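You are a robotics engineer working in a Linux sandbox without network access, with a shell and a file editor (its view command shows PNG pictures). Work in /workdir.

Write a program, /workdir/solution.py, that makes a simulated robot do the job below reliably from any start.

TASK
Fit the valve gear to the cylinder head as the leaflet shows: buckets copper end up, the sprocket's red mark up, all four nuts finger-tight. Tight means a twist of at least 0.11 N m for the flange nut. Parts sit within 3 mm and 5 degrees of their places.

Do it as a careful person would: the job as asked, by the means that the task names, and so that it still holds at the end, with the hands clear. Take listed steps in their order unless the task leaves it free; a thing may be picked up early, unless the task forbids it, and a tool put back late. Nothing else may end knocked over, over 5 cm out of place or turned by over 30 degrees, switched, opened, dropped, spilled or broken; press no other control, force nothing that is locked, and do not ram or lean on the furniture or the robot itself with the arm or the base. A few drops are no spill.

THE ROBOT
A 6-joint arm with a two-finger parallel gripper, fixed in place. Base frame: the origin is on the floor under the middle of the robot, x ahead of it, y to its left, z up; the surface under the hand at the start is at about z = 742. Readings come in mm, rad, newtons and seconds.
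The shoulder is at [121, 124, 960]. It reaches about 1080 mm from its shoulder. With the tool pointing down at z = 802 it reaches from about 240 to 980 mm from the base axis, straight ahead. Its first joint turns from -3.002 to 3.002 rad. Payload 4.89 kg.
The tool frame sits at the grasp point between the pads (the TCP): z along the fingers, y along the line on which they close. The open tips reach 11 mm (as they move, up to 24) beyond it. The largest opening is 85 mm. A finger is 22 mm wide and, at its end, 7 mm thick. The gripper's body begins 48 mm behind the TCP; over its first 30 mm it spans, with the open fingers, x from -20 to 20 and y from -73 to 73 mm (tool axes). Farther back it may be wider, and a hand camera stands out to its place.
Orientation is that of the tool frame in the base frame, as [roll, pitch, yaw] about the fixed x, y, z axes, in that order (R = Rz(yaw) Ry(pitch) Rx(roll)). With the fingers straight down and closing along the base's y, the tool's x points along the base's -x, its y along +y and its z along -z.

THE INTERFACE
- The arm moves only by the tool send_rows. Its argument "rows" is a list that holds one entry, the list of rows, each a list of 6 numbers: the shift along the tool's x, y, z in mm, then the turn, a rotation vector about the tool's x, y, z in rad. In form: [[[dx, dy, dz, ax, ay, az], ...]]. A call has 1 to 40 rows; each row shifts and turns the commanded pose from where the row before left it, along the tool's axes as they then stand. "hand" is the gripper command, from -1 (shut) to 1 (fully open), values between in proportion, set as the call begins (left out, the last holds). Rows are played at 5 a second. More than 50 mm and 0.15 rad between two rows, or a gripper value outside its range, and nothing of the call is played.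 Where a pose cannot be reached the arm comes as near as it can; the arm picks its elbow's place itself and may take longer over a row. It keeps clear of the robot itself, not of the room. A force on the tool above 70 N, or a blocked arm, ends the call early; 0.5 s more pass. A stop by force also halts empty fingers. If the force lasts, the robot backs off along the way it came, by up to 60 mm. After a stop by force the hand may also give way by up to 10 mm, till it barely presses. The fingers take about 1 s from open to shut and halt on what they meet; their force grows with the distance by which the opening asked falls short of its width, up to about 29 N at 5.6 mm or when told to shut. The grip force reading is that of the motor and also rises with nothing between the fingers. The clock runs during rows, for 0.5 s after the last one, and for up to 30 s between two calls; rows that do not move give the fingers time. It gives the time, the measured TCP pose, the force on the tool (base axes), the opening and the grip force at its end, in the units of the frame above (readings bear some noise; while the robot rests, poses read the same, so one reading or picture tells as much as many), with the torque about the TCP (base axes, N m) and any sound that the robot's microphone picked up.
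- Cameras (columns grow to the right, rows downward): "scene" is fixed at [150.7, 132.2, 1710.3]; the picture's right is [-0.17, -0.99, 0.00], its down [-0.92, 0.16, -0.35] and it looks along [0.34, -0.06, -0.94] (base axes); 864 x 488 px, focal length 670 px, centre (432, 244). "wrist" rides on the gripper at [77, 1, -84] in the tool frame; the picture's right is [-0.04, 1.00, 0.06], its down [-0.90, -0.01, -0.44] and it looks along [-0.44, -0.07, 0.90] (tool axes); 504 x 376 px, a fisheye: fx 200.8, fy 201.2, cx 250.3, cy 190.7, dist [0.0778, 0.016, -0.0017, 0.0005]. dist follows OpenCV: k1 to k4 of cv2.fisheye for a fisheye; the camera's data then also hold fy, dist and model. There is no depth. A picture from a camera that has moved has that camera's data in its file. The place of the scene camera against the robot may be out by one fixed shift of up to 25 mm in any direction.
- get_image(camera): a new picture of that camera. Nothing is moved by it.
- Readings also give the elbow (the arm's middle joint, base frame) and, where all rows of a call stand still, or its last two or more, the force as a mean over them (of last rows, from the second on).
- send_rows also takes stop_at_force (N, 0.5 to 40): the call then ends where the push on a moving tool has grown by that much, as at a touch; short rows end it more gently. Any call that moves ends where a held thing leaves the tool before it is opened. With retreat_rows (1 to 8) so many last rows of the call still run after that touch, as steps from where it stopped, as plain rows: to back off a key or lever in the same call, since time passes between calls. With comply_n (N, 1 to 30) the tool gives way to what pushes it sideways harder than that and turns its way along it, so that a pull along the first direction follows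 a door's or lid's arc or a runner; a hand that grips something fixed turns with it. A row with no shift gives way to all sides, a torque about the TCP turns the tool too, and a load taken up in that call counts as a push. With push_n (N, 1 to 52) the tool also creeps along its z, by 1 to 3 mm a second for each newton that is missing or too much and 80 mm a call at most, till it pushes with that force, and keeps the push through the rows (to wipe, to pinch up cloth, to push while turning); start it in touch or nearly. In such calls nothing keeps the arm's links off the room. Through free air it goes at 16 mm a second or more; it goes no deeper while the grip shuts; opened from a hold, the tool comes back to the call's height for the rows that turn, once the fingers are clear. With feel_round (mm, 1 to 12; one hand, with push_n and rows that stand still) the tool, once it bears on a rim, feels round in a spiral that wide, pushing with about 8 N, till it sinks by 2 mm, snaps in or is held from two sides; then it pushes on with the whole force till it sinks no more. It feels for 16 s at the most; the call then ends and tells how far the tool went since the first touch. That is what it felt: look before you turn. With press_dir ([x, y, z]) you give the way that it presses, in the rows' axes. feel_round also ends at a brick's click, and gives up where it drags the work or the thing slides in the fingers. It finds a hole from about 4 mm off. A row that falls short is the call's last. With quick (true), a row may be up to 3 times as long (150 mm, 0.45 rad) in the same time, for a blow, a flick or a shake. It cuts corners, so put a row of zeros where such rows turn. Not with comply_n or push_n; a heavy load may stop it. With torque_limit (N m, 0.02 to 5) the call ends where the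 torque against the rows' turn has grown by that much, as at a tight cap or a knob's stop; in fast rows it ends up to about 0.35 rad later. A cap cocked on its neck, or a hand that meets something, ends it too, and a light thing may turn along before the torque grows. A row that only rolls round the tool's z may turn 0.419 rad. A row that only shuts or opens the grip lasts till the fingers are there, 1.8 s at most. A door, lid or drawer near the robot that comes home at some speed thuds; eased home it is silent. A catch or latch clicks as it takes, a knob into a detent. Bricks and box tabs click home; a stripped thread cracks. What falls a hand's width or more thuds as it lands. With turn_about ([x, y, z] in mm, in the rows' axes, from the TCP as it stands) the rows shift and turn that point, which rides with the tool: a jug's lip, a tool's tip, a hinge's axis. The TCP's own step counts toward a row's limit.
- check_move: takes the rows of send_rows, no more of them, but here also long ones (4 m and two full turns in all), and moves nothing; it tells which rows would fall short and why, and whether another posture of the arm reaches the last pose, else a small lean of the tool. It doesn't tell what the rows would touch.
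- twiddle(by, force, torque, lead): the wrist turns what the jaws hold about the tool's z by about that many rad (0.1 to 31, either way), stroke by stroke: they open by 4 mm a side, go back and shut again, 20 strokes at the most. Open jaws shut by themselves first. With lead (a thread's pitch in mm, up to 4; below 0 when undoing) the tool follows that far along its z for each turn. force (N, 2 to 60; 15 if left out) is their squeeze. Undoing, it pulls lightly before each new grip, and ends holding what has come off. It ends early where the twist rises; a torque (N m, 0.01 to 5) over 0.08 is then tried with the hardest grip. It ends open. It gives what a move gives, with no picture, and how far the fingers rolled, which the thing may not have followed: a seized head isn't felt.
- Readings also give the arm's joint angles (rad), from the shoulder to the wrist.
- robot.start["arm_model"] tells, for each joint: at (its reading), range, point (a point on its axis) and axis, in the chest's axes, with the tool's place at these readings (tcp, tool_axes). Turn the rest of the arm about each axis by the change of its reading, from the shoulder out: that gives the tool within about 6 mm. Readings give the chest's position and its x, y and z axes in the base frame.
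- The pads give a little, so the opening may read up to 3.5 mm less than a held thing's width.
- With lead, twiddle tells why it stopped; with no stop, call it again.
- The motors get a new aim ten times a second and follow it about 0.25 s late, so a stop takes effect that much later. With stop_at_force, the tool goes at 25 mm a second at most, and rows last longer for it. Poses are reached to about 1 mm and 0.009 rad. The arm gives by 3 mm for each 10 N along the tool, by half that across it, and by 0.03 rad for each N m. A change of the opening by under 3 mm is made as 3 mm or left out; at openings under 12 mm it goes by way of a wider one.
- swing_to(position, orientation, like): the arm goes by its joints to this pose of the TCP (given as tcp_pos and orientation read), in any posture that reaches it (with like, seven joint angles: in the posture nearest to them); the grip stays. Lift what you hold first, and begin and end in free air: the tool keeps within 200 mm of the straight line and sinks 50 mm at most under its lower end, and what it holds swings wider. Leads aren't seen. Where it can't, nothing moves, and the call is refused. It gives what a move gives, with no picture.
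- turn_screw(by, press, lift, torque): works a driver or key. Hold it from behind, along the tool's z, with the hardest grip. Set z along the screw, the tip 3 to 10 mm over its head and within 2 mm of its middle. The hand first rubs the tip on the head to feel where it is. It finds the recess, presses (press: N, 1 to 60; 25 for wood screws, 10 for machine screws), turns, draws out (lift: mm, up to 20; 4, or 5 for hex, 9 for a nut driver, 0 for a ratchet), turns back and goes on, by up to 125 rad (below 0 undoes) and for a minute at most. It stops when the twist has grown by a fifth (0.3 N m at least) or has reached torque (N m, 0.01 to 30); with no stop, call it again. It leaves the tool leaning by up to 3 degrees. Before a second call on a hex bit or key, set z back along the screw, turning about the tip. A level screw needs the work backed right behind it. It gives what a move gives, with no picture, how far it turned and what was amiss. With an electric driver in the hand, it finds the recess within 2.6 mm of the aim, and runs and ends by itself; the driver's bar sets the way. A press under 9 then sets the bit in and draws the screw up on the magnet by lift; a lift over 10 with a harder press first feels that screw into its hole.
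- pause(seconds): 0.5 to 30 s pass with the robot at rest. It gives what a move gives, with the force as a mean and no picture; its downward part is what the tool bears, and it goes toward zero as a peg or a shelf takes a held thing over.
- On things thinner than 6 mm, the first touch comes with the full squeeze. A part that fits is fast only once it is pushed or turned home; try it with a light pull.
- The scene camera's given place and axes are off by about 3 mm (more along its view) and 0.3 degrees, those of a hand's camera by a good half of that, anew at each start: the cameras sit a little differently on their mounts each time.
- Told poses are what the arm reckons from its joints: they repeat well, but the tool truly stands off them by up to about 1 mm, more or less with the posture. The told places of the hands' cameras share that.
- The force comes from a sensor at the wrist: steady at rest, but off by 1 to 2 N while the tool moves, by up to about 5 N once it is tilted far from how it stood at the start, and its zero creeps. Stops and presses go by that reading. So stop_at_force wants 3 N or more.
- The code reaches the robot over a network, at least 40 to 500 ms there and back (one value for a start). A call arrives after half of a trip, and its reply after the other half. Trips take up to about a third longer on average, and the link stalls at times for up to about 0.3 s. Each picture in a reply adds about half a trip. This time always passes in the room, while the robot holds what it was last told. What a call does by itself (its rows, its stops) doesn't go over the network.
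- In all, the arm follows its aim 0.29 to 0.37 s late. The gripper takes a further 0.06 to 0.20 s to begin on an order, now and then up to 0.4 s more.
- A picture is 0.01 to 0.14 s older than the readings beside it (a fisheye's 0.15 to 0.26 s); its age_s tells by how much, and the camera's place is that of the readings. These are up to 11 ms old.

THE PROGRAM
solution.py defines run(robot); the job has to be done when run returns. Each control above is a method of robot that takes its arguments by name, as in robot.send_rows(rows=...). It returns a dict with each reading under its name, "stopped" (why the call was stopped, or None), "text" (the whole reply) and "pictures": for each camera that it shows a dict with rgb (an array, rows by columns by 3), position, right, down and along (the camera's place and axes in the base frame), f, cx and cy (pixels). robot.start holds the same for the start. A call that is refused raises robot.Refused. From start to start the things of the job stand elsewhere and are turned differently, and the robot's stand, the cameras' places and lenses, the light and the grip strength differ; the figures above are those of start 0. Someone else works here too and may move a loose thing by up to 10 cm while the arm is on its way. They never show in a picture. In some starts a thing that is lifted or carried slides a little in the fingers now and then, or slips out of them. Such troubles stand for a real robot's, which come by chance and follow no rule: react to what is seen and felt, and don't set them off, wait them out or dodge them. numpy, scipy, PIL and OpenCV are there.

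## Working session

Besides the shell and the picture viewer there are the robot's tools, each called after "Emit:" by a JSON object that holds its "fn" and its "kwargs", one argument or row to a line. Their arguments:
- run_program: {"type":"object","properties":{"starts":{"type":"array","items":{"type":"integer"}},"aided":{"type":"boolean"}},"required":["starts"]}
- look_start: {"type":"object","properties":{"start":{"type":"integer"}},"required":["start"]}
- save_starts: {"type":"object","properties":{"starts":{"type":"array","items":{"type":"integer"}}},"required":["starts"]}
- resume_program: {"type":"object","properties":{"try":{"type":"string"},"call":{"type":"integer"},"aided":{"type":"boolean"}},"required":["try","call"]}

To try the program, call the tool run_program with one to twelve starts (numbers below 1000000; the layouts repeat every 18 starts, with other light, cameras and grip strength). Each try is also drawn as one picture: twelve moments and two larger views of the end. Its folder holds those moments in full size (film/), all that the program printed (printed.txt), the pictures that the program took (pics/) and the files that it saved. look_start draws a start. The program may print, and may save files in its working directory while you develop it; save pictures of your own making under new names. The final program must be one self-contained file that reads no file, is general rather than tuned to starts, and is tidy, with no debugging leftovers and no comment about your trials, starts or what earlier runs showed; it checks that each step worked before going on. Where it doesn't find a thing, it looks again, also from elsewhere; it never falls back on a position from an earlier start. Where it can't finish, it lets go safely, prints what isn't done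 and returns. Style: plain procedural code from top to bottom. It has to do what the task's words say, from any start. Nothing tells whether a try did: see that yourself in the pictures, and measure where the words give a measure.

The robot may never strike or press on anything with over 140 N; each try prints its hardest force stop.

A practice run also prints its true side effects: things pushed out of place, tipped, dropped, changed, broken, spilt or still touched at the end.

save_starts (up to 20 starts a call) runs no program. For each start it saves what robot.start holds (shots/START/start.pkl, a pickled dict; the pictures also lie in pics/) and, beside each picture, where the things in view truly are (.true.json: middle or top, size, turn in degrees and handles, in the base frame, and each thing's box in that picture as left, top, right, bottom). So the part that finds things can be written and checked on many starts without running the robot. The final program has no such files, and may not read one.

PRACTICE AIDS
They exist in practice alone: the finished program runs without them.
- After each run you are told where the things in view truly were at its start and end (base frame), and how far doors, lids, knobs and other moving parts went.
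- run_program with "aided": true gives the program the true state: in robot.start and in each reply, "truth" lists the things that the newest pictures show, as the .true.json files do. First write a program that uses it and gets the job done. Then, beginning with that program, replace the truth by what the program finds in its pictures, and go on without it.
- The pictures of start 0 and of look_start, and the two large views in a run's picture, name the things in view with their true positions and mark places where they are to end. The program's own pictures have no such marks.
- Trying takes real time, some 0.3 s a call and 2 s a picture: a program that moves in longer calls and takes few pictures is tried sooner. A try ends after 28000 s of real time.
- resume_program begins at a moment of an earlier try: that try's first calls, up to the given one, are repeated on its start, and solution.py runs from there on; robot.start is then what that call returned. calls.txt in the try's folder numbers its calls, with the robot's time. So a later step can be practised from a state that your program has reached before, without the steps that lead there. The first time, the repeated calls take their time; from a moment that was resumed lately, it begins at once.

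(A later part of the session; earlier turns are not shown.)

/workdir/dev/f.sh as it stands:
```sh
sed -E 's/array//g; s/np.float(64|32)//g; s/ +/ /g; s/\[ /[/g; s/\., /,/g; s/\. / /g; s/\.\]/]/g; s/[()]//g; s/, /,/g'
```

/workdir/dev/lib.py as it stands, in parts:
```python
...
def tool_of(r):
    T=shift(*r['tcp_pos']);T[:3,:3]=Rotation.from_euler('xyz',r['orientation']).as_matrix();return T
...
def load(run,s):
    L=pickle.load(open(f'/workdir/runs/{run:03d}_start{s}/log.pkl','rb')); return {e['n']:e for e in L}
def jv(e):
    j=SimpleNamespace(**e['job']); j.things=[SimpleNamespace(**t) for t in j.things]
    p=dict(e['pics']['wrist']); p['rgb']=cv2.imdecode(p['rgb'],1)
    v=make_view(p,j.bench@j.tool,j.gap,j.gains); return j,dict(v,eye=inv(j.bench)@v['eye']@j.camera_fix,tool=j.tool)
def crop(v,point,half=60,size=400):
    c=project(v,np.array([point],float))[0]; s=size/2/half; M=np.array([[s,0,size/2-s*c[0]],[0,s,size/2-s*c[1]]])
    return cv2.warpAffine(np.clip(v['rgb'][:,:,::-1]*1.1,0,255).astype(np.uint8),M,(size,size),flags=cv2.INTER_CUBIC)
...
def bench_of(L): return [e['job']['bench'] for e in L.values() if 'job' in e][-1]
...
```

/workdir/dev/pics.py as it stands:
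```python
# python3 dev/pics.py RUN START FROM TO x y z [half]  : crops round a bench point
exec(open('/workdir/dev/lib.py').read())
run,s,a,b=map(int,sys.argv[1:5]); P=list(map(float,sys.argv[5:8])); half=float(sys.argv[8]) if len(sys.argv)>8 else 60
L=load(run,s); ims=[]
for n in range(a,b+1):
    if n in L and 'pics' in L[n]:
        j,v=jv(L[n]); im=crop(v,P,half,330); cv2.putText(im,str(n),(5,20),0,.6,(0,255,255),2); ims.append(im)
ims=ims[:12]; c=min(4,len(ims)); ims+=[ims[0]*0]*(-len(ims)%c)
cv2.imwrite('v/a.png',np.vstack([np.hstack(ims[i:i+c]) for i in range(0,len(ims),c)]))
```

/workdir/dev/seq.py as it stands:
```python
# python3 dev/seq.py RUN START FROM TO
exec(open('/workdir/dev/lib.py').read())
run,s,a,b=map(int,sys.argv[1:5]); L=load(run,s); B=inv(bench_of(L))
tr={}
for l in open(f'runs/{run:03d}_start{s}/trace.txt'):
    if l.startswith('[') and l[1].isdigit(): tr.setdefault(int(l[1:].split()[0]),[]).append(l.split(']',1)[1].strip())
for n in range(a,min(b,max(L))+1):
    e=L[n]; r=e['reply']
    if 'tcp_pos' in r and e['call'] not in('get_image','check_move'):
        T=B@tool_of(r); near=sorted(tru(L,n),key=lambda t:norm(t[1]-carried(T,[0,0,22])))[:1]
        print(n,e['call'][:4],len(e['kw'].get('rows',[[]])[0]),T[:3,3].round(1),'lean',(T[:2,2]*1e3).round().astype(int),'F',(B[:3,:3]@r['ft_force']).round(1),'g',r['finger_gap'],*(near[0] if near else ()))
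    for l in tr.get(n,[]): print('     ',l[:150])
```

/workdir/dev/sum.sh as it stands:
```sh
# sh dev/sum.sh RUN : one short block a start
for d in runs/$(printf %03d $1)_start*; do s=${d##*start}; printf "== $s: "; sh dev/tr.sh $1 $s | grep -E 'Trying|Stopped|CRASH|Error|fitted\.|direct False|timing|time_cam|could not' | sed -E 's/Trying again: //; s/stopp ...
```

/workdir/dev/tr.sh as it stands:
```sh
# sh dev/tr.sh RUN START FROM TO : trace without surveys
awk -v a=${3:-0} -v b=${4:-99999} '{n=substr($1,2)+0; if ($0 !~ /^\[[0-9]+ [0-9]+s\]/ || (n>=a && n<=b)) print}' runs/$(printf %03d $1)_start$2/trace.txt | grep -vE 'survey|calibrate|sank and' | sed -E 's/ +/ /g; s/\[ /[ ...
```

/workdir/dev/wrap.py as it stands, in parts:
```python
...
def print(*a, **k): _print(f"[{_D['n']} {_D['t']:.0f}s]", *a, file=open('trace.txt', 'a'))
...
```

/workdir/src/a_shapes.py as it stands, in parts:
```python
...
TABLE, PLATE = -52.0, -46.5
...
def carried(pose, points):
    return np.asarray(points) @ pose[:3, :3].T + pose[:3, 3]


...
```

Emit:
{"fn": "run_program", "kwargs": {
  "starts": [37,42,44,100,49,53],
  "aided": true
}}

```text
start 37: the program ran to its end; ended at 3078 s after 1207 calls; force stops 0; side effects: none; picture: runs/020_start37/film.png
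truly, at the start (base frame, mm): tappet bucket middle [573.0, -349.0, 751.0], turned -143.0 degrees; tappet bucket middle [335.0, -184.0, 751.0], turned 130.0 degrees; tappet bucket middle [655.0, -289.0, 751.0], turned 137.0 degrees; tappet bucket middle [593.0, -218.0, 751.0], turned -132.0 degrees; camshaft middle [341.0, -291.0, 772.0], turned -136.0 degrees; bearing cap middle [209.0, -469.0, 746.0], turned 27.0 degrees; bearing cap middle [308.0, -656.0, 746.0], turned -43.0 degrees; oil pipe middle [485.0, -165.0, 770.0], turned -136.0 degrees; flange nut middle [341.0, -374.0, 744.0], turned 170.0 degrees; flange nut middle [305.0, -558.0, 744.0], turned -131.0 degrees; flange nut middle [181.0, -393.0, 744.0], turned -137.0 degrees; flange nut middle [473.0, -502.0, 744.0], turned -151.0 degrees; valve gear leaflet middle [646.0, -552.0, 870.0], turned -132.0 degrees
truly, at the end (base frame, mm): tappet bucket middle [493.0, -359.0, 785.0], turned -158.0 degrees; tappet bucket middle [421.0, -429.0, 785.0], turned 55.0 degrees; tappet bucket middle [457.0, -394.0, 785.0], turned 34.0 degrees; camshaft middle [430.0, -420.0, 811.0], turned -136.0 degrees; bearing cap middle [475.0, -377.0, 820.0], turned 44.0 degrees; bearing cap middle [403.0, -447.0, 820.0], turned -136.0 degrees; oil pipe middle [469.0, -443.0, 804.0], turned -136.0 degrees; flange nut middle [341.0, -374.0, 744.0], turned 170.0 degrees; flange nut middle [305.0, -558.0, 744.0], turned -131.0 degrees; flange nut middle [181.0, -393.0, 744.0], turned -137.0 degrees; flange nut middle [457.0, -426.0, 796.0], turned -43.0 degrees; valve gear leaflet middle [646.0, -552.0, 870.0], turned -132.0 degrees

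start 42: the program ran to its end; ended at 2658 s after 979 calls; force stops 0; side effects: none; picture: runs/020_start42/film.png
truly, at the start (base frame, mm): tappet bucket middle [78.0, 602.0, 744.0], turned -82.0 degrees; tappet bucket middle [144.0, 412.0, 744.0], turned 90.0 degrees; tappet bucket middle [162.0, 668.0, 744.0], turned -119.0 degrees; tappet bucket middle [64.0, 555.0, 744.0], turned 76.0 degrees; camshaft middle [137.0, 348.0, 764.0], turned -42.0 degrees; bearing cap middle [258.0, 229.0, 739.0], turned 37.0 degrees; bearing cap middle [383.0, 212.0, 739.0], turned -104.0 degrees; oil pipe middle [1.0, 483.0, 763.0], turned -42.0 degrees; flange nut middle [259.0, 146.0, 737.0], turned -78.0 degrees; flange nut middle [234.0, 359.0, 737.0], turned 56.0 degrees; flange nut middle [350.0, 519.0, 737.0], turned 81.0 degrees; flange nut middle [403.0, 352.0, 737.0], turned -36.0 degrees; large yellow gear middle [-32.0, 663.0, 737.0], turned -56.0 degrees; pillar nut middle [26.0, 739.0, 737.0], turned -3.0 degrees; chain sprocket middle [-78.0, 719.0, 738.0], turned -5.0 degrees; large red gear middle [-128.0, 589.0, 737.0], turned -2.0 degrees
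truly, at the end (base frame, mm): tappet bucket middle [269.0, 439.0, 778.0], turned -24.0 degrees; tappet bucket middle [194.0, 505.0, 778.0], turned 169.0 degrees; tappet bucket middle [231.0, 472.0, 778.0], turned -44.0 degrees; tappet bucket middle [306.0, 406.0, 778.0], turned -99.0 degrees; camshaft middle [258.0, 448.0, 804.0], turned -42.0 degrees; bearing cap middle [213.0, 488.0, 813.0], turned 138.0 degrees; bearing cap middle [288.0, 422.0, 813.0], turned -41.0 degrees; oil pipe middle [280.0, 488.0, 797.0], turned -42.0 degrees; flange nut middle [229.0, 506.0, 829.0], turned -57.0 degrees; flange nut middle [272.0, 404.0, 829.0], turned 96.0 degrees; flange nut middle [303.0, 440.0, 829.0], turned 94.0 degrees; flange nut middle [197.0, 471.0, 829.0], turned -14.0 degrees; valve gear leaflet middle [478.0, 605.0, 863.0], turned -47.0 degrees; scrap tray middle [499.0, 258.0, 745.0], turned 18.0 degrees

start 44: the program ran to its end; ended at 2756 s after 939 calls; force stops 0; side effects: none; picture: runs/020_start44/film.png
truly, at the start (base frame, mm): tappet bucket middle [481.0, -308.0, 761.0], turned 110.0 degrees; tappet bucket middle [359.0, -381.0, 761.0], turned -173.0 degrees; tappet bucket middle [627.0, -275.0, 761.0], turned 31.0 degrees; tappet bucket middle [568.0, -368.0, 761.0], turned -82.0 degrees; camshaft middle [299.0, -338.0, 781.0], turned -130.0 degrees; bearing cap middle [107.0, -591.0, 756.0], turned -106.0 degrees; bearing cap middle [238.0, -546.0, 756.0], turned -136.0 degrees; oil pipe middle [430.0, -198.0, 780.0], turned -130.0 degrees; flange nut middle [253.0, -484.0, 754.0], turned -19.0 degrees; flange nut middle [120.0, -508.0, 754.0], turned -126.0 degrees; flange nut middle [274.0, -676.0,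 754.0], turned -133.0 degrees; flange nut middle [403.0, -588.0, 754.0], turned -100.0 degrees; filter cover middle [7.0, -729.0, 782.0], turned -113.0 degrees
truly, at the end (base frame, mm): tappet bucket middle [393.0, -467.0, 795.0], turned 61.0 degrees; tappet bucket middle [361.0, -505.0, 795.0], turned 106.0 degrees; tappet bucket middle [425.0, -428.0, 795.0], turned -58.0 degrees; tappet bucket middle [457.0, -390.0, 795.0], turned -155.0 degrees; camshaft middle [401.0, -457.0, 821.0], turned -130.0 degrees; bearing cap middle [377.0, -486.0, 830.0], turned -131.0 degrees; bearing cap middle [441.0, -410.0, 830.0], turned -130.0 degrees; oil pipe middle [443.0, -476.0, 814.0], turned 50.0 degrees; flange nut middle [359.0, -471.0, 846.0], turned -8.0 degrees; flange nut middle [395.0, -502.0, 846.0], turned -78.0 degrees; flange nut middle [460.0, -425.0, 846.0], turned -82.0 degrees; flange nut middle [423.0, -394.0, 846.0], turned 48.0 degrees; valve gear leaflet middle [617.0, -605.0, 880.0], turned -128.0 degrees

start 100: the program ran to its end; ended at 4873 s after 1569 calls; force stops 0; side effects: none; picture: runs/020_start100/film.png
truly, at the start (base frame, mm): tappet bucket middle [550.0, -77.0, 746.0], turned 127.0 degrees; tappet bucket middle [605.0, -201.0, 746.0], turned -147.0 degrees; tappet bucket middle [691.0, -190.0, 746.0], turned -83.0 degrees; tappet bucket middle [505.0, -196.0, 746.0], turned -28.0 degrees; camshaft middle [447.0, -86.0, 751.0], turned 45.0 degrees; bearing cap middle [364.0, -515.0, 742.0], turned -55.0 degrees; bearing cap middle [251.0, -445.0, 742.0], turned 29.0 degrees; oil pipe middle [486.0, -121.0, 766.0], turned -133.0 degrees; flange nut middle [259.0, -343.0, 740.0], turned -45.0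 degrees; flange nut middle [143.0, -481.0, 740.0], turned -144.0 degrees; flange nut middle [346.0, -378.0, 740.0], turned -37.0 degrees; flange nut middle [197.0, -375.0, 740.0], turned -99.0 degrees; valve gear leaflet middle [614.0, -520.0, 865.0], turned -141.0 degrees; scrap tray middle [209.0, -618.0, 748.0], turned -148.0 degrees
truly, at the end (base frame, mm): tappet bucket middle [505.0, -315.0, 780.0], turned 9.0 degrees; tappet bucket middle [403.0, -425.0, 780.0], turned 28.0 degrees; tappet bucket middle [436.0, -388.0, 780.0], turned 171.0 degrees; tappet bucket middle [470.0, -352.0, 780.0], turned -120.0 degrees; camshaft middle [446.0, -378.0, 806.0], turned -133.0 degrees; bearing cap middle [420.0, -406.0, 816.0], turned 47.0 degrees; bearing cap middle [488.0, -333.0, 816.0], turned 47.0 degrees; oil pipe middle [487.0, -401.0, 800.0], turned -133.0 degrees; flange nut middle [470.0, -317.0, 832.0], turned -18.0 degrees; flange nut middle [437.0, -423.0, 832.0], turned 153.0 degrees; flange nut middle [402.0, -390.0, 832.0], turned 78.0 degrees; flange nut middle [505.0, -349.0, 832.0], turned -69.0 degrees; valve gear leaflet middle [614.0, -520.0, 865.0], turned -141.0 degrees; scrap tray middle [209.0, -618.0, 748.0], turned -148.0 degrees

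start 49: the program ran to its end; ended at 3326 s after 1203 calls; force stops 0; side effects: none; picture: runs/020_start49/film.png
truly, at the start (base frame, mm): tappet bucket middle [574.0, -297.0, 746.0], turned -60.0 degrees; tappet bucket middle [483.0, -174.0, 746.0], turned 161.0 degrees; tappet bucket middle [554.0, -350.0, 746.0], turned 67.0 degrees; tappet bucket middle [437.0, -201.0, 746.0], turned -153.0 degrees; camshaft middle [314.0, -246.0, 767.0], turned -134.0 degrees; bearing cap middle [262.0, -434.0, 742.0], turned -76.0 degrees; bearing cap middle [347.0, -300.0, 742.0], turned 138.0 degrees; oil pipe middle [453.0, -114.0, 766.0], turned -134.0 degrees; flange nut middle [185.0, -432.0, 740.0], turned -86.0 degrees; flange nut middle [250.0, -394.0, 740.0], turned 150.0 degrees; flange nut middle [202.0, -390.0, 740.0], turned 154.0 degrees; flange nut middle [295.0, -605.0, 740.0], turned -59.0 degrees; filter cover middle [36.0, -621.0, 768.0], turned -139.0 degrees; scrap tray middle [178.0, -654.0, 748.0], turned -177.0 degrees; sealing collar middle [-93.0, -693.0, 737.0], turned -176.0 degrees
truly, at the end (base frame, mm): camshaft middle [409.0, -370.0, 806.0], turned -134.0 degrees; bearing cap middle [382.0, -399.0, 816.0], turned -134.0 degrees; bearing cap middle [451.0, -326.0, 816.0], turned -133.0 degrees; oil pipe middle [448.0, -393.0, 800.0], turned -134.0 degrees; flange nut middle [434.0, -310.0, 832.0], turned -45.0 degrees; flange nut middle [468.0, -343.0, 832.0], turned 152.0 degrees; flange nut middle [364.0, -382.0, 832.0], turned 44.0 degrees; flange nut middle [399.0, -415.0, 832.0], turned 130.0 degrees; valve gear leaflet middle [566.0, -594.0, 865.0], turned -127.0 degrees

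start 53: the program ran to its end; ended at 2853 s after 1134 calls; force stops 0; side effects: none; picture: runs/020_start53/film.png
truly, at the start (base frame, mm): tappet bucket middle [522.0, -190.0, 763.0], turned -129.0 degrees; tappet bucket middle [509.0, -299.0, 763.0], turned -109.0 degrees; tappet bucket middle [629.0, -242.0, 763.0], turned -161.0 degrees; tappet bucket middle [653.0, -295.0, 763.0], turned 63.0 degrees; camshaft middle [338.0, -327.0, 783.0], turned -132.0 degrees; bearing cap middle [296.0, -582.0, 758.0], turned 36.0 degrees; bearing cap middle [215.0, -516.0, 758.0], turned -156.0 degrees; oil pipe middle [473.0, -191.0, 782.0], turned -132.0 degrees; flange nut middle [512.0, -523.0, 756.0], turned -37.0 degrees; flange nut middle [222.0, -615.0, 756.0], turned -96.0 degrees; flange nut middle [443.0, -604.0, 756.0], turned -60.0 degrees; flange nut middle [388.0, -633.0, 756.0], turned -97.0 degrees; large yellow gear middle [579.0, -131.0, 756.0], turned -105.0 degrees; large red gear middle [602.0, -53.0, 756.0], turned -119.0 degrees; pillar nut middle [734.0, -208.0, 756.0], turned -131.0 degrees; chain sprocket middle [730.0, -109.0, 757.0], turned -173.0 degrees
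truly, at the end (base frame, mm): camshaft middle [437.0, -449.0, 823.0], turned -132.0 degrees; bearing cap middle [411.0, -477.0, 832.0], turned 48.0 degrees; bearing cap middle [478.0, -402.0, 832.0], turned -132.0 degrees; oil pipe middle [478.0, -469.0, 816.0], turned 48.0 degrees; flange nut middle [429.0, -493.0, 848.0], turned 94.0 degrees; flange nut middle [496.0, -419.0, 848.0], turned -24.0 degrees; flange nut middle [393.0, -461.0, 848.0], turned -160.0 degrees; flange nut middle [460.0, -387.0, 848.0], turned -79.0 degrees; valve gear leaflet middle [636.0, -616.0, 882.0], turned -137.0 degrees; scrap tray middle [208.0, -716.0, 764.0], turned -113.0 degrees
```

```bash
cd /workdir && sh dev/sum.sh 20 1500; grep -h inspect runs/020*/trace.txt | sed -E 's/.*inspect //; s/ +/ /g' | tr '\n' ';'; python3 dev/cases.py 20 | sh dev/f.sh | cut -c1-160
```

```text
== 100: [48] TEST DROP bucket [-92 0 84] [144] plan bucket 28 w 26 room 10.9 [151] fingers met something beside bucket [184] plan bucket 77 w 26 room 11.6 [190] fingers met something beside bucket [253] plan bucket 127 w 26 room 11.8 [264] fingers met something beside bucket [327] plan bucket 158 w 26 room 20.0 [355] plan bucket 18 w 26 room 20.0 [422] TEST DROP pipe [-63 -13 133] [455] plan pipe 128 w 46 room 12.8 [462] fingers met something beside pipe [525] plan pipe 183 w 46 room 12.9 [614] TEST DROP camshaft [-188 -190 52] [669] roll 35.8 0.59 [679] roll -0.5 0.72 [679] true 0 [694] TEST DROP cap [-33 3 98] [852] no cap is to be seen [934] no cap is to be seen [1082] plan cap 28 w 16 room 1.0 [1142] TEST DROP nut [76 -71 55] [1187] TEST DROP nut [5 -44 84] [1412] plan nut 22 w 15 room 4.9 [1467] plan nut 57 w 15 room 18.0 [1496] plan nut 19 w 15 room 20.0 [1556] roll -0.4 0.74 [1556] true 0 [1568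] fitted. 

== 37: [50] TEST DROP bucket [-161 -16 24] [149] plan bucket 157 w 26 room 20.0 [176] plan bucket 20 w 26 room 17.5 [247] TEST DROP pipe [-152 -97 50] [280] plan pipe 167 w 46 room 2.9 [308] plan pipe 49 w 46 room 20.0 [384] roll -1.9 0.65 [394] roll 0.3 0.65 [394] true 1 [409] TEST DROP cap [240 41 29] [466] plan cap 336 w 66 room 7.7 [496] plan cap 40 w 66 room 20.0 [528] plan cap 25 w 66 room 20.0 [596] TEST DROP nut [4 18 90] [631] plan nut 685 w 0 room -4.6 [650] plan nut 88 w 0 room -4.3 [680] TEST DROP nut [-16 8 98] [715] plan nut 354 w 0 room -3.2 [734] plan nut 112 w 0 room -3.3 [753] plan nut 89 w 0 room 2.4 [772] plan nut 103 w 0 room 0.6 [791] plan nut 88 w 0 room 2.0 [810] plan nut 94 w 0 room 1.8 [829] plan nut 92 w 0 room 2.1 [848] plan nut 89 w 0 room 2.6 [867] plan nut 84 w 0 room 1.8 [886] plan nut 97 w 0 room 1.1 [905] plan nut 93 w 0 room 1.8 [924] plan nut 93 w 0 room 2.2 [943] plan nut 89 w 0 room 2.7 [962] plan nut 86 w 0 room 2.4 [981] plan nut 95 w 0 room 1.6 [1000] plan nut 92 w 0 room 2.2 [1019] plan nut 90 w 0 room 2.7 [1038] plan nut 85 w 0 room 2.1 [1057] plan nut 94 w 0 room 1.6 [1076] plan nut 91 w 0 room 2.5 [1095] plan nut 81 w 0 room 1.7 [1114] plan nut 89 w 0 room 2.5 [1133] plan nut 96 w 0 room 1.5 [1152] plan nut 90 w 0 room 2.1 [1171] plan nut 89 w 0 room 2.7 [1190] plan nut 82 w 0 room 2.2 [1206] Stopped: a nut could not be fitted Not fitted: 4 x nut. 

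== 42: [48] TEST DROP bucket [-99 -10 76] [199] plan bucket 527 w 26 room -2.5 [228] plan bucket 19 w 26 room 20.0 [292] TEST DROP pipe [-68 -19 134] [338] plan pipe 17 w 46 room 20.0 [368] plan pipe 49 w 46 room 20.0 [441] roll -0.9 0.75 [441] true 0 [498] TEST DROP nut [-49 -25 99] [547] TEST DROP nut [-50 -25 99] [639] plan nut 6 w 15 room 20.0 [697] plan nut 55 w 15 room 19.7 [726] plan nut -2 w 15 room 20.0 [782] plan nut 58 w 15 room 8.1 [813] plan nut -1 w 15 room 20.0 [824] DROP [908] plan nut 11 w 15 room 20.0 [966] roll -1.4 0.77 [966] true 0 [978] fitted. 

== 44: [49] TEST DROP bucket [-53 -34 104] [146] plan bucket 174 w 26 room 5.4 [178] plan bucket 20 w 26 room 19.3 [244] TEST DROP pipe [-189 -130 50] [277] plan pipe 56 w 46 room 20.0 [354] roll -0.9 0.71 [354] true 0 [367] TEST DROP cap [-49 2 99] [401] plan cap 178 w 16 room -0.7 [408] fingers met something beside cap [472] plan cap 48 w 16 room 0.5 [530] DROP [563] plan cap 44 w 66 room 20.0 [593] plan cap 27 w 66 room 20.0 [653] TEST DROP nut [6 1 99] [699] TEST DROP nut [-50 -23 97] [857] DROP [916] roll -4.5 0.71 [926] roll -0.4 0.72 [926] true 0 [938] fitted. 

== 49: [48] TEST DROP bucket [-85 16 86] [145] plan bucket 17 w 26 room 20.0 [208] TEST DROP pipe [-36 11 133] [254] plan pipe 149 w 14 room 9.5 [281] plan pipe 55 w 46 room 20.0 [353] roll -0.9 0.74 [353] true 0 [409] TEST DROP nut [-50 -24 98] [522] TEST DROP nut [5 -53 73] [750] plan nut 184 w 14 room 12.6 [784] plan nut 253 w 15 room 20.0 [817] plan nut 3 w 15 room 20.0 [871] plan nut 194 w 15 room 1.0 [877] fingers met something beside nut [960] no nut is to be seen [1101] plan nut 209 w 14 room 1.9 [1132] plan nut 1 w 15 room 20.0 [1190] roll -0.6 0.78 [1190] true 0 [1202] fitted. 

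== 53: [51] TEST DROP bucket [-140 -43 42] [149] plan bucket 32 w 26 room 2.4 [212] TEST DROP pipe [-5 40 116] [257] plan pipe 150 w 14 room 19.6 [291] plan pipe 54 w 46 room 20.0 [377] TEST DROP camshaft [-10 -89 98] [432] roll 7.1 0.8 [442] roll 0.0 0.78 [442] true 1 [456] TEST DROP cap [167 -100 16] [542] TEST DROP nut [-16 11 90] [642] TEST DROP nut [1 -5 97] [739] DROP [811] plan nut 22 w 15 room 1.4 [863] plan nut 162 w 15 room 9.9 [876] DROP [959] plan nut 30 w 15 room 1.4 [970] DROP [1033] plan nut 181 w 15 room 9.4 [1064] plan nut 18 w 15 room 20.0 [1121] roll -0.8 0.82 [1121] true 0 [1133] fitted. 

pipe [-0.26 1.88 1.3 ] 0.86;nut [ 0.13 -0.11 -0.31] 1.0;nut [-0.03 -0.21 0.41] 1.02;nut [-0.06 -0.21 0.63] 0.99;nut [-0.13 -0.38 0.56] 1.02;pipe [ 0.28 -0.15 0.58] 0.89;nut [-0.02 -0.04 -0.3 ] 0.87;nut [ 0.21 -0.17 0.07] 0.86;nut [-0.02 0.25 0.13] 0.87;nut [0.2 0.22 0.33] 0.88;pipe [ 0.3 -0. -0.16] 0.93;nut [ 0.04 0.31 -0.04] 0.97;nut [0.28 0.09 0.17] 0.94;nut [-0.01 0.2 -0.13] 0.95;nut [-0.01 0.13 0.13] 0.98;pipe [-0.12 -0.3 0.13] 0.85;nut [0.01 0.25 0.12] 0.97;nut [0.03 0.16 0.17] 0.98;nut [-0.16 0.02 -0.1 ] 0.96;nut [0.05 0.11 0.14] 0.97;pipe [-0.1 -0.32 0.3 ] 0.86;nut [0.02 0.31 0.12] 0.91;nut [0.01 0.05 0.07] 0.91;nut [-0.06 0.13 0.01] 0.89;nut [-0.02 -0.19 0.38] 0.91;20 100 48 bucket [-306.4,-64.3,-38.4],90 [[-311,-62,-38],'0.87']
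20 100 422 pipe [-197.7,-104.2,-39.3],98 [[-200,-83,-19],'1.02']
20 100 694 cap [-24.5,11.9,31.6],50 [[-23,25,19],'hing',[-197,-146,-43],'hing',[34,22,19],'hing',[70,22,19],'hing',[97,34,19],'hing']
20 100 1142 nut [116.3,-93.7,-44.3],180 [[119,-93,-45],'1.13']
20 100 1187 nut [72.4,-77 ,-44.3],98 [[71,-77,-45],'0.75',[-2,45,44],'hing',[34,57,-41],'0.63',[-197,-146,-45],'hing',[73,-74,-45],'0.75',[31,22,17],'hing',[-53
20 37 50 bucket [-183.9,21.9,-37.9],90 [[-185,22,-38],'0.88']
20 37 247 pipe [-114.1,-107.2,-46.3],86 [[-95,-122,-19],'1.06']
20 37 409 cap [220.8,55.5,-44.7],90 [[220,55,-43],'0.86']
20 37 596 nut [33.3,20.1,6.6],0 [[31,22,17],'0.98']
20 37 680 nut [-0.5,11.1,6.7],0 [[-8,16,17],'0.93']
20 42 48 bucket [-359.9,249.2,-39.1],90 [[-371,256,-38],'0.57',[-476,-242,-38],'hing',[-215,-35,-38],'hing',[346,-242,-38],'hing',[16,58,24],'hing']
20 42 292 pipe [-404.5,-79.7,-22.6],180 [[94,223,-19],'hing',[-404,-80,-19],'0.93']
20 42 498 nut None [[-70,-76,-45],'1.09']
20 42 547 nut None [[97,-118,-45],'1.07']
20 42 824 nut [-281.6,47 ,-43.7],94 [[94,223,-45],'hing',[55,298,-45],'hing',[-71,-152,-45],'hing',[262,217,-45],'hing',[-281,43,-45],'0.86']
20 44 49 bucket [-97 ,-117.3,-37.8],90 [[-95,-116,-38],'0.92']
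20 44 244 pipe [-212.7,-223.7,-45.8],86 [[-224,-206,-19],'1.00']
20 44 367 cap [-31.1,-26.4,26.2],33 [[-29,-32,19],'0.93']
20 44 530 cap [-201.8,32.3,-42.3],180 [[-202,32,-43],'0.89']
20 44 653 nut [-47.8,-115.2,-43.7],0 [[-48,-115,-45],'1.01']
20 44 699 nut [-124 ,-85.2,-43.9],0 [[-124,-85,-45],'0.99']
20 44 857 nut [188.5,-123 ,-43.1],0 [[188,-123,-45],'1.01']
20 49 48 bucket [-305.5,102.9,-39 ],90 [[-311,109,-38],'0.89']
20 49 208 pipe [81.8,89.2,-44.7],90 [[-122,298,-19],'hing',[64,100,-19],'1.02']
20 49 409 nut [-171.6,-118.9,-45 ],99 [[-172,-117,-45],'0.72',[-122,298,-45],'hing',[-71,-158,-45],'hing',[-83,223,-45],'hing',[31,22,17],'hing',[97,238,-45],'h
20 49 522 nut [12.2,-95.8,-44.8],98 [[12,-98,-45],'0.74',[-172,-119,-44],'0.75',[3,43,45],'hing',[-122,298,-45],'hing',[-71,-158,-45],'hing',[97,238,-45],'hing'
20 53 51 bucket [-342.7,204.2,-37.9],90 [[-350,208,-38],'0.91']
20 53 212 pipe [-154.7,-32.9,-45.5],86 [[-371,298,-19],'hing',[-158,-14,-19],'0.95']
20 53 456 cap [156.7,-100.4,-41.1],0 [[157,-100,-43],'1.09']
20 53 542 nut [-49.5,115 ,-42.5],98 [[-71,-161,-45],'hing',[25,-164,-45],'hing',[-371,298,-45],'hing',[-47,115,-45],'0.76',[31,22,17],'hing']
20 53 642 nut [146.4,-93.5,-42.1],98 [[148,-95,-45],'0.81']
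20 53 739 nut [240.8,-39.9,-43.1],0 [[241,-40,-45],'0.96',[148,-95,-45],'0.77']
20 53 876 nut [-38.2,114.3,-42.5],94 [[-71,-161,-45],'hing',[25,-167,-45],'hing',[-38,115,-45],'0.75',[-371,298,-45],'hing',[31,22,17],'hing']
20 53 970 nut [31.4,117.6,-42.4],92 [[32,118,-45],'0.78']
```

```bash
cd /workdir && sh dev/tr.sh 20 37 590 860 | grep -v 'examine *TRUE' | cut -c1-150; python3 dev/seq.py 20 37 753 762 | sh dev/f.sh; python3 dev/pics.py 20 37 800 811 0 20 10 70
```

```text
[592] pick nut at [38.7 88.7 -44.9] held [-0.13 0.16 21] gap 14.7
[596] Trying again: TEST DROP nut [4 18 90]
[628] examine nut [31 22 17] -> [32.9 19.8 7.4] [0.7 1.6 0] 0.98
[631] plan nut direct False cost 685 w 0 take [26.8 24.4 38.6 0 0 0.5] give [16.4 30.4 38.6 0 0 0.5] room -4.6
[647] examine nut [23 26 7] -> [26.8 23.7 7.7] [1.9 -0.3 -76.1] 0.98
[650] plan nut direct False cost 88 w 0 take [26.8 23.7 39 0 0 0] give [-1.2 23.7 39 0 0 0] room -4.3
[666] examine nut [-1 24 8] -> [0.9 24.2 7.4] [0.4 -0.4 -75.8] 1.03
[667] plan nut direct True cost 22 w 13.8 take [0.7 24.3 28.9 0 0 -0] give [-50 -24 75.5 0 0 0] room 1.3
[676] pick nut at [1.1 24.3 7.3] held [0.42 -0.04 22.8] gap 13.1
[680] Trying again: TEST DROP nut [-16 8 98]
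[712] examine nut [-8 16 17] -> [-0.1 11.2 7.3] [-0.2 -0.6 -0] 0.93
[715] plan nut direct False cost 354 w 0 take [-3.1 18.2 38.4 0 0 0] give [-9.1 28.6 38.4 0 0 0] room -3.2
[731] examine nut [-6 22 7] -> [-4.6 18.8 7.2] [0.6 0 119.7] 0.98
[734] plan nut direct False cost 112 w 0 take [-4.6 18.8 38.3 0 0 0] give [-15 24.8 38.3 0 0 0] room -3.3
[750] examine nut [-15 25 7] -> [-14.4 25.3 7.4] [0.9 0.5 124.8] 0.97
[753] plan nut direct False cost 89 w 0 take [-14.4 25.3 38.5 0 0 0] give [-2.8 22.2 38.5 0 0 0] room 2.4
[769] examine nut [-3 22 7] -> [-4.1 22.7 7.6] [0.1 0.6 124.8] 0.95
[772] plan nut direct False cost 103 w 0 take [-4.1 22.7 38.7 0 0 0] give [-15.7 25.8 38.7 0 0 0] room 0.6
[788] examine nut [-16 26 8] -> [-14.2 25.7 7.4] [0.5 1.3 115.7] 0.95
[791] plan nut direct False cost 88 w 0 take [-14.2 25.7 38.5 0 0 0] give [-2.6 22.6 38.5 0 0 0] room 2.0
[807] examine nut [-3 23 7] -> [-4.3 23.9 7.3] [-0.2 -0.3 -75.8] 0.94
[810] plan nut direct False cost 94 w 0 take [-4.3 23.9 38.4 0 0 0] give [7.7 23.9 38.4 0 0 0] room 1.8
[826] examine nut [8 24 7] -> [4.7 24.3 7.6] [-1.1 0.3 128.7] 0.98
[829] plan nut direct False cost 92 w 0 take [4.7 24.3 38.7 0 0 0] give [-7.3 24.3 38.7 0 0 0] room 2.1
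[845] examine nut [-7 24 8] -> [-3.6 25.1 7.7] [0.3 0.5 120.9] 0.92
[848] plan nut direct False cost 89 w 0 take [-3.6 25.1 38.7 0 0 0] give [-15.6 25.1 38.7 0 0 0] room 2.6
 plan nut direct False cost 89 w 0 take [-14.4 25.3 38.5 0 -0 0 ] give [-2.8 22.2 38.5 0 -0 0 ] room 2.4
754 send 22 [-15 24.9 105.6] lean [7 2] F [0.2 -0.7 -0.6] g 0.0 cap [-49.8 0.5 30.8] 180 0
755 send 13 [-15 24.8 53.2] lean [-1 5] F [0.4 -1.3 0.2] g 0.0 nut [-14.2 25.8 6.7] 95 0
756 send 20 [-14.2 24.7 38.1] lean [-1 5] F [0.7 -1.3 0.3] g 0.0 nut [-14.2 25.8 7.7] 95 0
757 send 16 [-3.9 21.6 38.1] lean [-4 7] F [-1.8 -0.2 4.3] g 0.0 nut [-4.2 23.1 7.7] 95 0
759 send 20 [-2.5 22.1 60.7] lean [4 -5] F [0.1 -0.4 -0.7] g 85.1 camshaft [12.4 -0 21.7] 0 0
762 send 15 [-2.5 22.1 107.4] lean [-2 -1] F [0.2 -1.3 -0.8] g 85.1 camshaft [12.4 -0 21.7] 0 0
```

View /workdir/v/a.png

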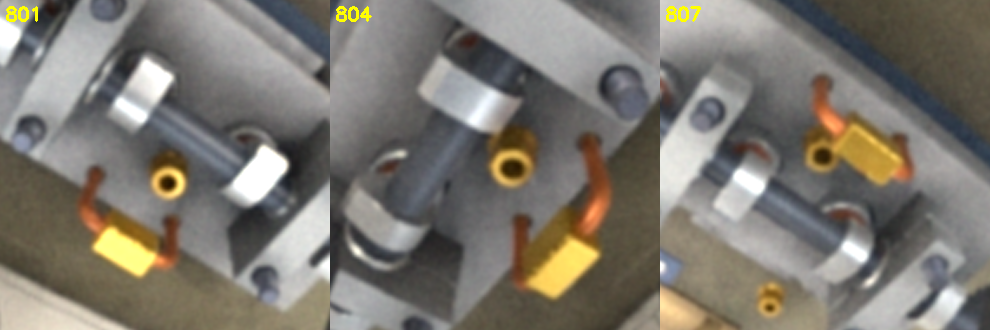

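```bash
cd /workdir && cat > dev/mp.py <<'E'
# python3 dev/mp.py "RUN START N x y z half" ... : one crop each
exec(open('/workdir/dev/lib.py').read())
ims=[];LL={}
for a in sys.argv[1:]:
    run,s,n,x,y,z,h=map(int,a.split())
    if (run,s) not in LL: LL[run,s]=load(run,s)
    e=[e for e in LL[run,s].values() if 'pics' in e and e['n']<=n][-1]
    im=crop(jv(e)[1],(x,y,z),h,330); cv2.putText(im,f"{s}:{e['n']}",(5,20),0,.6,(0,255,255),2); ims.append(im)
c=min(4,len(ims)); ims+=[ims[0]*0]*(-len(ims)%c)
cv2.imwrite('v/a.png',np.vstack([np.hstack(ims[i:i+c]) for i in range(0,len(ims),c)]))
E
python3 dev/mp.py "20 100 140 -306 -64 -38 100" "20 100 149 -306 -64 -38 110" "20 100 451 -198 -104 -39 100" "20 100 460 -198 -104 -39 130" "20 100 716 -24 12 31 100" "20 100 725 -24 12 31 100" "20 44 406 -31 -26 26 120" "20 49 875 12 -96 -45 100"; for a in "100 140 265" "100 450 530" "100 694 1085" "44 396 475" "49 866 1135"; do echo "== $a"; sh dev/tr.sh 20 $a | grep -v 'examine *TRUE' | grep -vE 'nothing|held_now' | cut -c1-150; done; python3 dev/seq.py 20 100 459 462 | sh dev/f.sh; python3 dev/seq.py 20 49 875 877 | sh dev/f.sh
```

```text
== 100 140 265
[142] press bucket True 0.5
[144] plan bucket direct False cost 28 w 26 take [-297.2 -74.1 -24.5 0.6 0.5 -2.4] give [-260 10 -24.4 0.6 0.6 0.8] room 10.9
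[151] Trying again: the fingers met something beside the bucket
[183] examine bucket [-306 -64 -39] -> [-306.7 -64 -38.8] [88.1 38.1 42.3] 0.89
[184] plan bucket direct False cost 77 w 26 take [-297.2 -74 -24.3 0.6 0.5 -2.4] give [-260 10 -24.4 0.6 0.6 0.8] room 11.6
[190] Trying again: the fingers met something beside the bucket
[252] examine bucket [-306 -64 -39] -> [-306.8 -64.1 -38.5] [88.6 27.6 43.3] 0.92
[253] plan bucket direct False cost 127 w 26 take [-297.2 -74 -24.1 0.5 0.5 -2.4] give [-260 10 -24.4 0.6 0.6 0.8] room 11.8
[264] Trying again: the fingers met something beside the bucket
== 100 450 530
[454] examine pipe [-200 -83 -19] -> [-197 -104.3 -39.3] [-98.4 10.9 11.2] 1.02
[455] plan pipe direct False cost 128 w 46 take [-196.7 -94.9 -28.3 -0.9 -0.1 0.3] give [-205.1 -157.1 -11.1 0.8 0 -0] room 12.8
[462] Trying again: the fingers met something beside the pipe
[524] examine pipe [-197 -104 -39] -> [-196.9 -104.4 -39.4] [-97.4 10.7 11.5] 1.02
[525] plan pipe direct False cost 183 w 46 take [-196.7 -94.5 -27.8 -0.9 -0.1 0.3] give [-205.1 -157.7 -10.5 0.8 0 -0] room 12.9
== 100 694 1085
[694] Trying again: TEST DROP cap [-33 3 98]
[776] plan cap direct True cost 17 w 16 take [192.3 -98 -19.8 0 0 -0.3] give [-50 0 59 0 0 0] room 20.0
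[787] pick cap at [192 -98.3 -43] held [-0.01 0.2 22.99] gap 16.0
[796] press cap True 0.0
[852] Trying again: no cap is to be seen
[934] Trying again: no cap is to be seen
[996] examine cap [-14 13 32] -> [-13.5 13.6 31.2] [49 -0.3 171.1] 0.81
[1082] plan cap direct False cost 28 w 16 take [-11.3 27.5 49.4 -0.6 0.1 -0.2] give [206.8 -103.2 -20.4 0.1 -0.1 -0.8] room 1.0
== 44 396 475
[399] examine cap [-29 -32 19] -> [-32 -25.9 24.9] [31.8 -5.3 34.8] 0.93
[401] plan cap direct False cost 178 w 16 take [-22.4 -41.9 38.2 0.8 0.5 0.7] give [-270 11.2 -21.8 0.4 0 0] room -0.7
[408] Trying again: the fingers met something beside the cap
[470] examine cap [-32 -26 25] -> [-31.8 -26.5 24.9] [32.5 -4.6 31.8] 0.94
[472] plan cap direct False cost 48 w 16 take [-22.8 -43 38 0.8 0.5 -2.5] give [-270 28.8 -21.8 -0.4 0 0] room 0.5
== 49 866 1135
[869] press nut True -0.1
[871] plan nut direct False cost 194 w 15 take [-162.2 -114.5 -23.7 -0.1 0.2 -1.2] give [227.4 -32.6 -24 -0.1 0.1 -0.8] room 1.0
[877] Trying again: the fingers met something beside the nut
[960] Trying again: no nut is to be seen
[1087] examine nut [-173 -119 -45] -> [-172.2 -118.6 -44.1] [100.1 0 112] 0.73
[1101] plan nut direct False cost 209 w 14 take [-176 -100.6 -26.2 -0.8 -0.2 0.5] give [238.2 -42.9 -26.7 0.1 0.8 -1.5] room 1.9
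[1111] pick nut at [-172.8 -117.5 -44.1] held [-1.23 -0.06 26.27] gap 14.1
[1131] examine nut [220 -40 -45] -> [218.7 -39.9 -43.6] [158.9 81.9 68.4] 0.84
[1132] plan nut direct False cost 1 w 15 take [218.6 -51.5 -23.6 0.5 0 -0] give [262.6 -127.4 -28.2 -0.6 0.6 -0.8] room 20.0
460 send 5 [-197.4 -93.8 -2.2] lean [43 -809] F [-2.9 2 0.3] g 57.2 pipe [-197.7 -104.2 -39.3] -169 98
461 send 1 [-196.7 -94.7 -2.2] lean [43 -809] F [-2.6 1.9 0.1] g 57.2 pipe [-197.7 -104.2 -39.3] -169 98
462 send 18 [-196.8 -94 -25.4] lean [44 -809] F [-3.1 1.8 0.7] g 57.2 pipe [-197.7 -104.2 -39.3] -169 98
 Trying again: the fingers met something beside the pipe
876 send 4 [-161.9 -115.8 2.8] lean [-147 -56] F [0.9 1.5 1.7] g 25.9 nut [-171.6 -118.9 -45 ] -157 99
877 send 18 [-162.6 -115.9 -14.4] lean [-147 -56] F [0.7 1.5 2.4] g 25.9 nut [-171.6 -118.9 -45 ] -157 99
 Trying again: the fingers met something beside the nut
```

View /workdir/v/a.png

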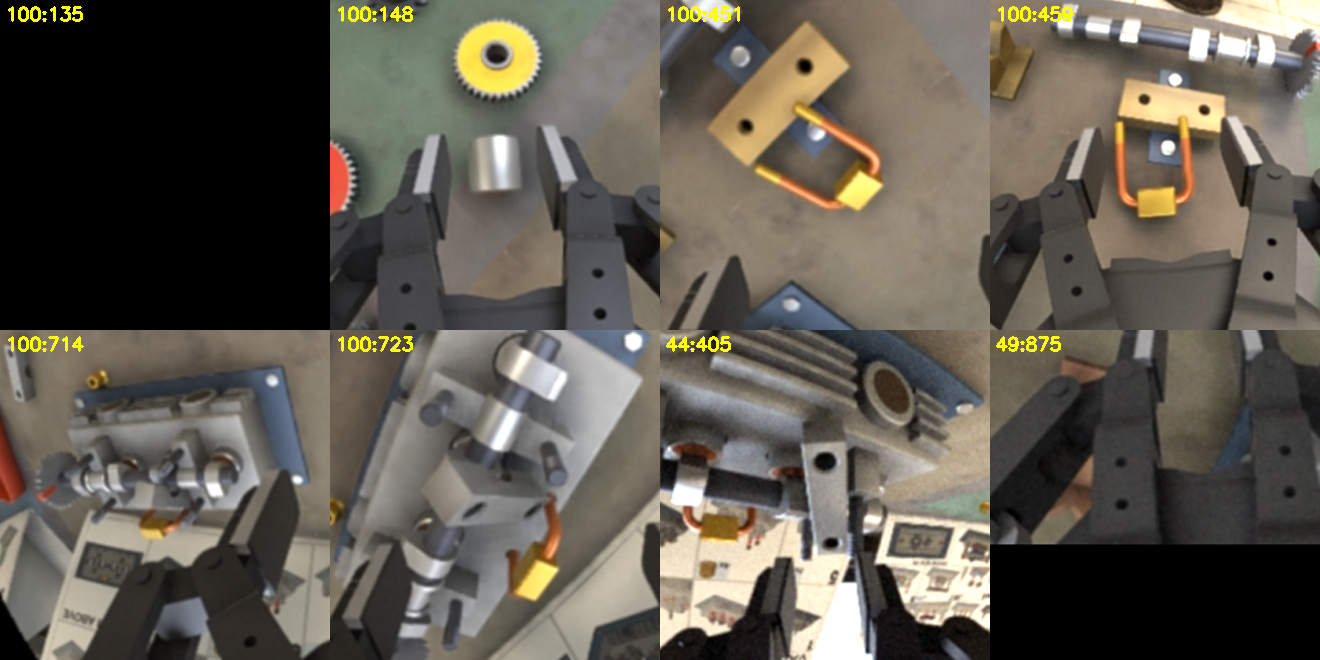

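```bash
cd /workdir && cat > dev/q2.py <<'E'
exec(open('/workdir/dev/lib.py').read())
for s,ns in ((100,(151,190,264,462,535)),(49,(877,)),(44,(408,))):
  L=load(20,s); B=inv(bench_of(L))
  for n in ns:
    r=L[n]['reply']; T=B@tool_of(r); print(s,n,T[:3,3],'up in tool',T[2,:3],'cam corner z',carried(T,[(104,0,-76),(104,0,-135),(11,0,24),(-11,0,24)])[:,2]-TABLE,r['ft_force'],r['moment'],L[n-1]['reply']['ft_force'],r['stopped'])
E
python3 dev/q2.py | sh dev/f.sh; grep -h 'plan' runs/01[3-9]*/trace.txt runs/020*/trace.txt | wc -l; sh dev/tr.sh 20 100 525 540
```

```text
100 151 [-296.82 -74.48 -18.96] up in tool [0.7 -0 -0.72] cam corner z [160.05 202.3 23.53 8.17] [-0.3,-0.1,-0.2] [-0.04,-0.03,0.05] [-0.5,-0.6,-0.3] stopped in row 17: the force on the tool changed by as much as was asked; the commanded pose now lies on the row's line,as far along as the tool got
100 190 [-297.97 -73.23 -21.76] up in tool [0.69 -0 -0.72] cam corner z [157.1 199.63 20.56 5.31] [-0.8,0.0,-0.2] [-0.03,-0.12,0.06] [-0.9,-0.6,0.0] stopped in row 17: the force on the tool changed by as much as was asked; the commanded pose now lies on the row's line,as far along as the tool got
100 264 [-296.31 -74.14 -20.76] up in tool [0.69 -0 -0.72] cam corner z [158.08 200.65 21.54 6.3 ] [-0.6,0.1,0.6] [-0.03,-0.04,0.03] [-0.7,-0.4,-0.2] stopped in row 18: the force on the tool changed by as much as was asked; the commanded pose now lies on the row's line,as far along as the tool got
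100 462 [-196.84 -94.01 -25.35] up in tool [0.79 0.18 -0.59] cam corner z [153.26 187.85 21.26 3.9 ] [3.4,1.1,0.7] [-0.15,0.24,0.39] [3.2,0.6,0.1] stopped in row 18: the force on the tool changed by as much as was asked; the commanded pose now lies on the row's line,as far along as the tool got
835
[525] plan pipe direct False cost 183 w 46 take [-196.7 -94.5 -27.8 -0.9 -0.1 0.3] give [-205.1 -157.7 -10.5 0.8 0 -0] room 12.9
[534] pick pipe at [-197.1 -104 -39.3] held [-5.9 -0.13 16.4] gap 45.6
[536] held_now pipe d [-0.26 -0.11 0.55] turn [-0.1 -0.1 -0.2]Traceback (most recent call last):
  File "/workdir/dev/q2.py", line 5, in <module>
    r=L[n]['reply']; T=B@tool_of(r); print(s,n,T[:3,3],'up in tool',T[2,:3],'cam corner z',carried(T,[(104,0,-76),(104,0,-135),(11,0,24),(-11,0,24)])[:,2]-TABLE,r['ft_force'],r['moment'],L[n-1]['reply']['ft_force'],r['stopped'])
                                                                                                                                                                                           ~~~~~~~~~~~~~~~^^^^^^^^^^^^
KeyError: 'ft_force'
```

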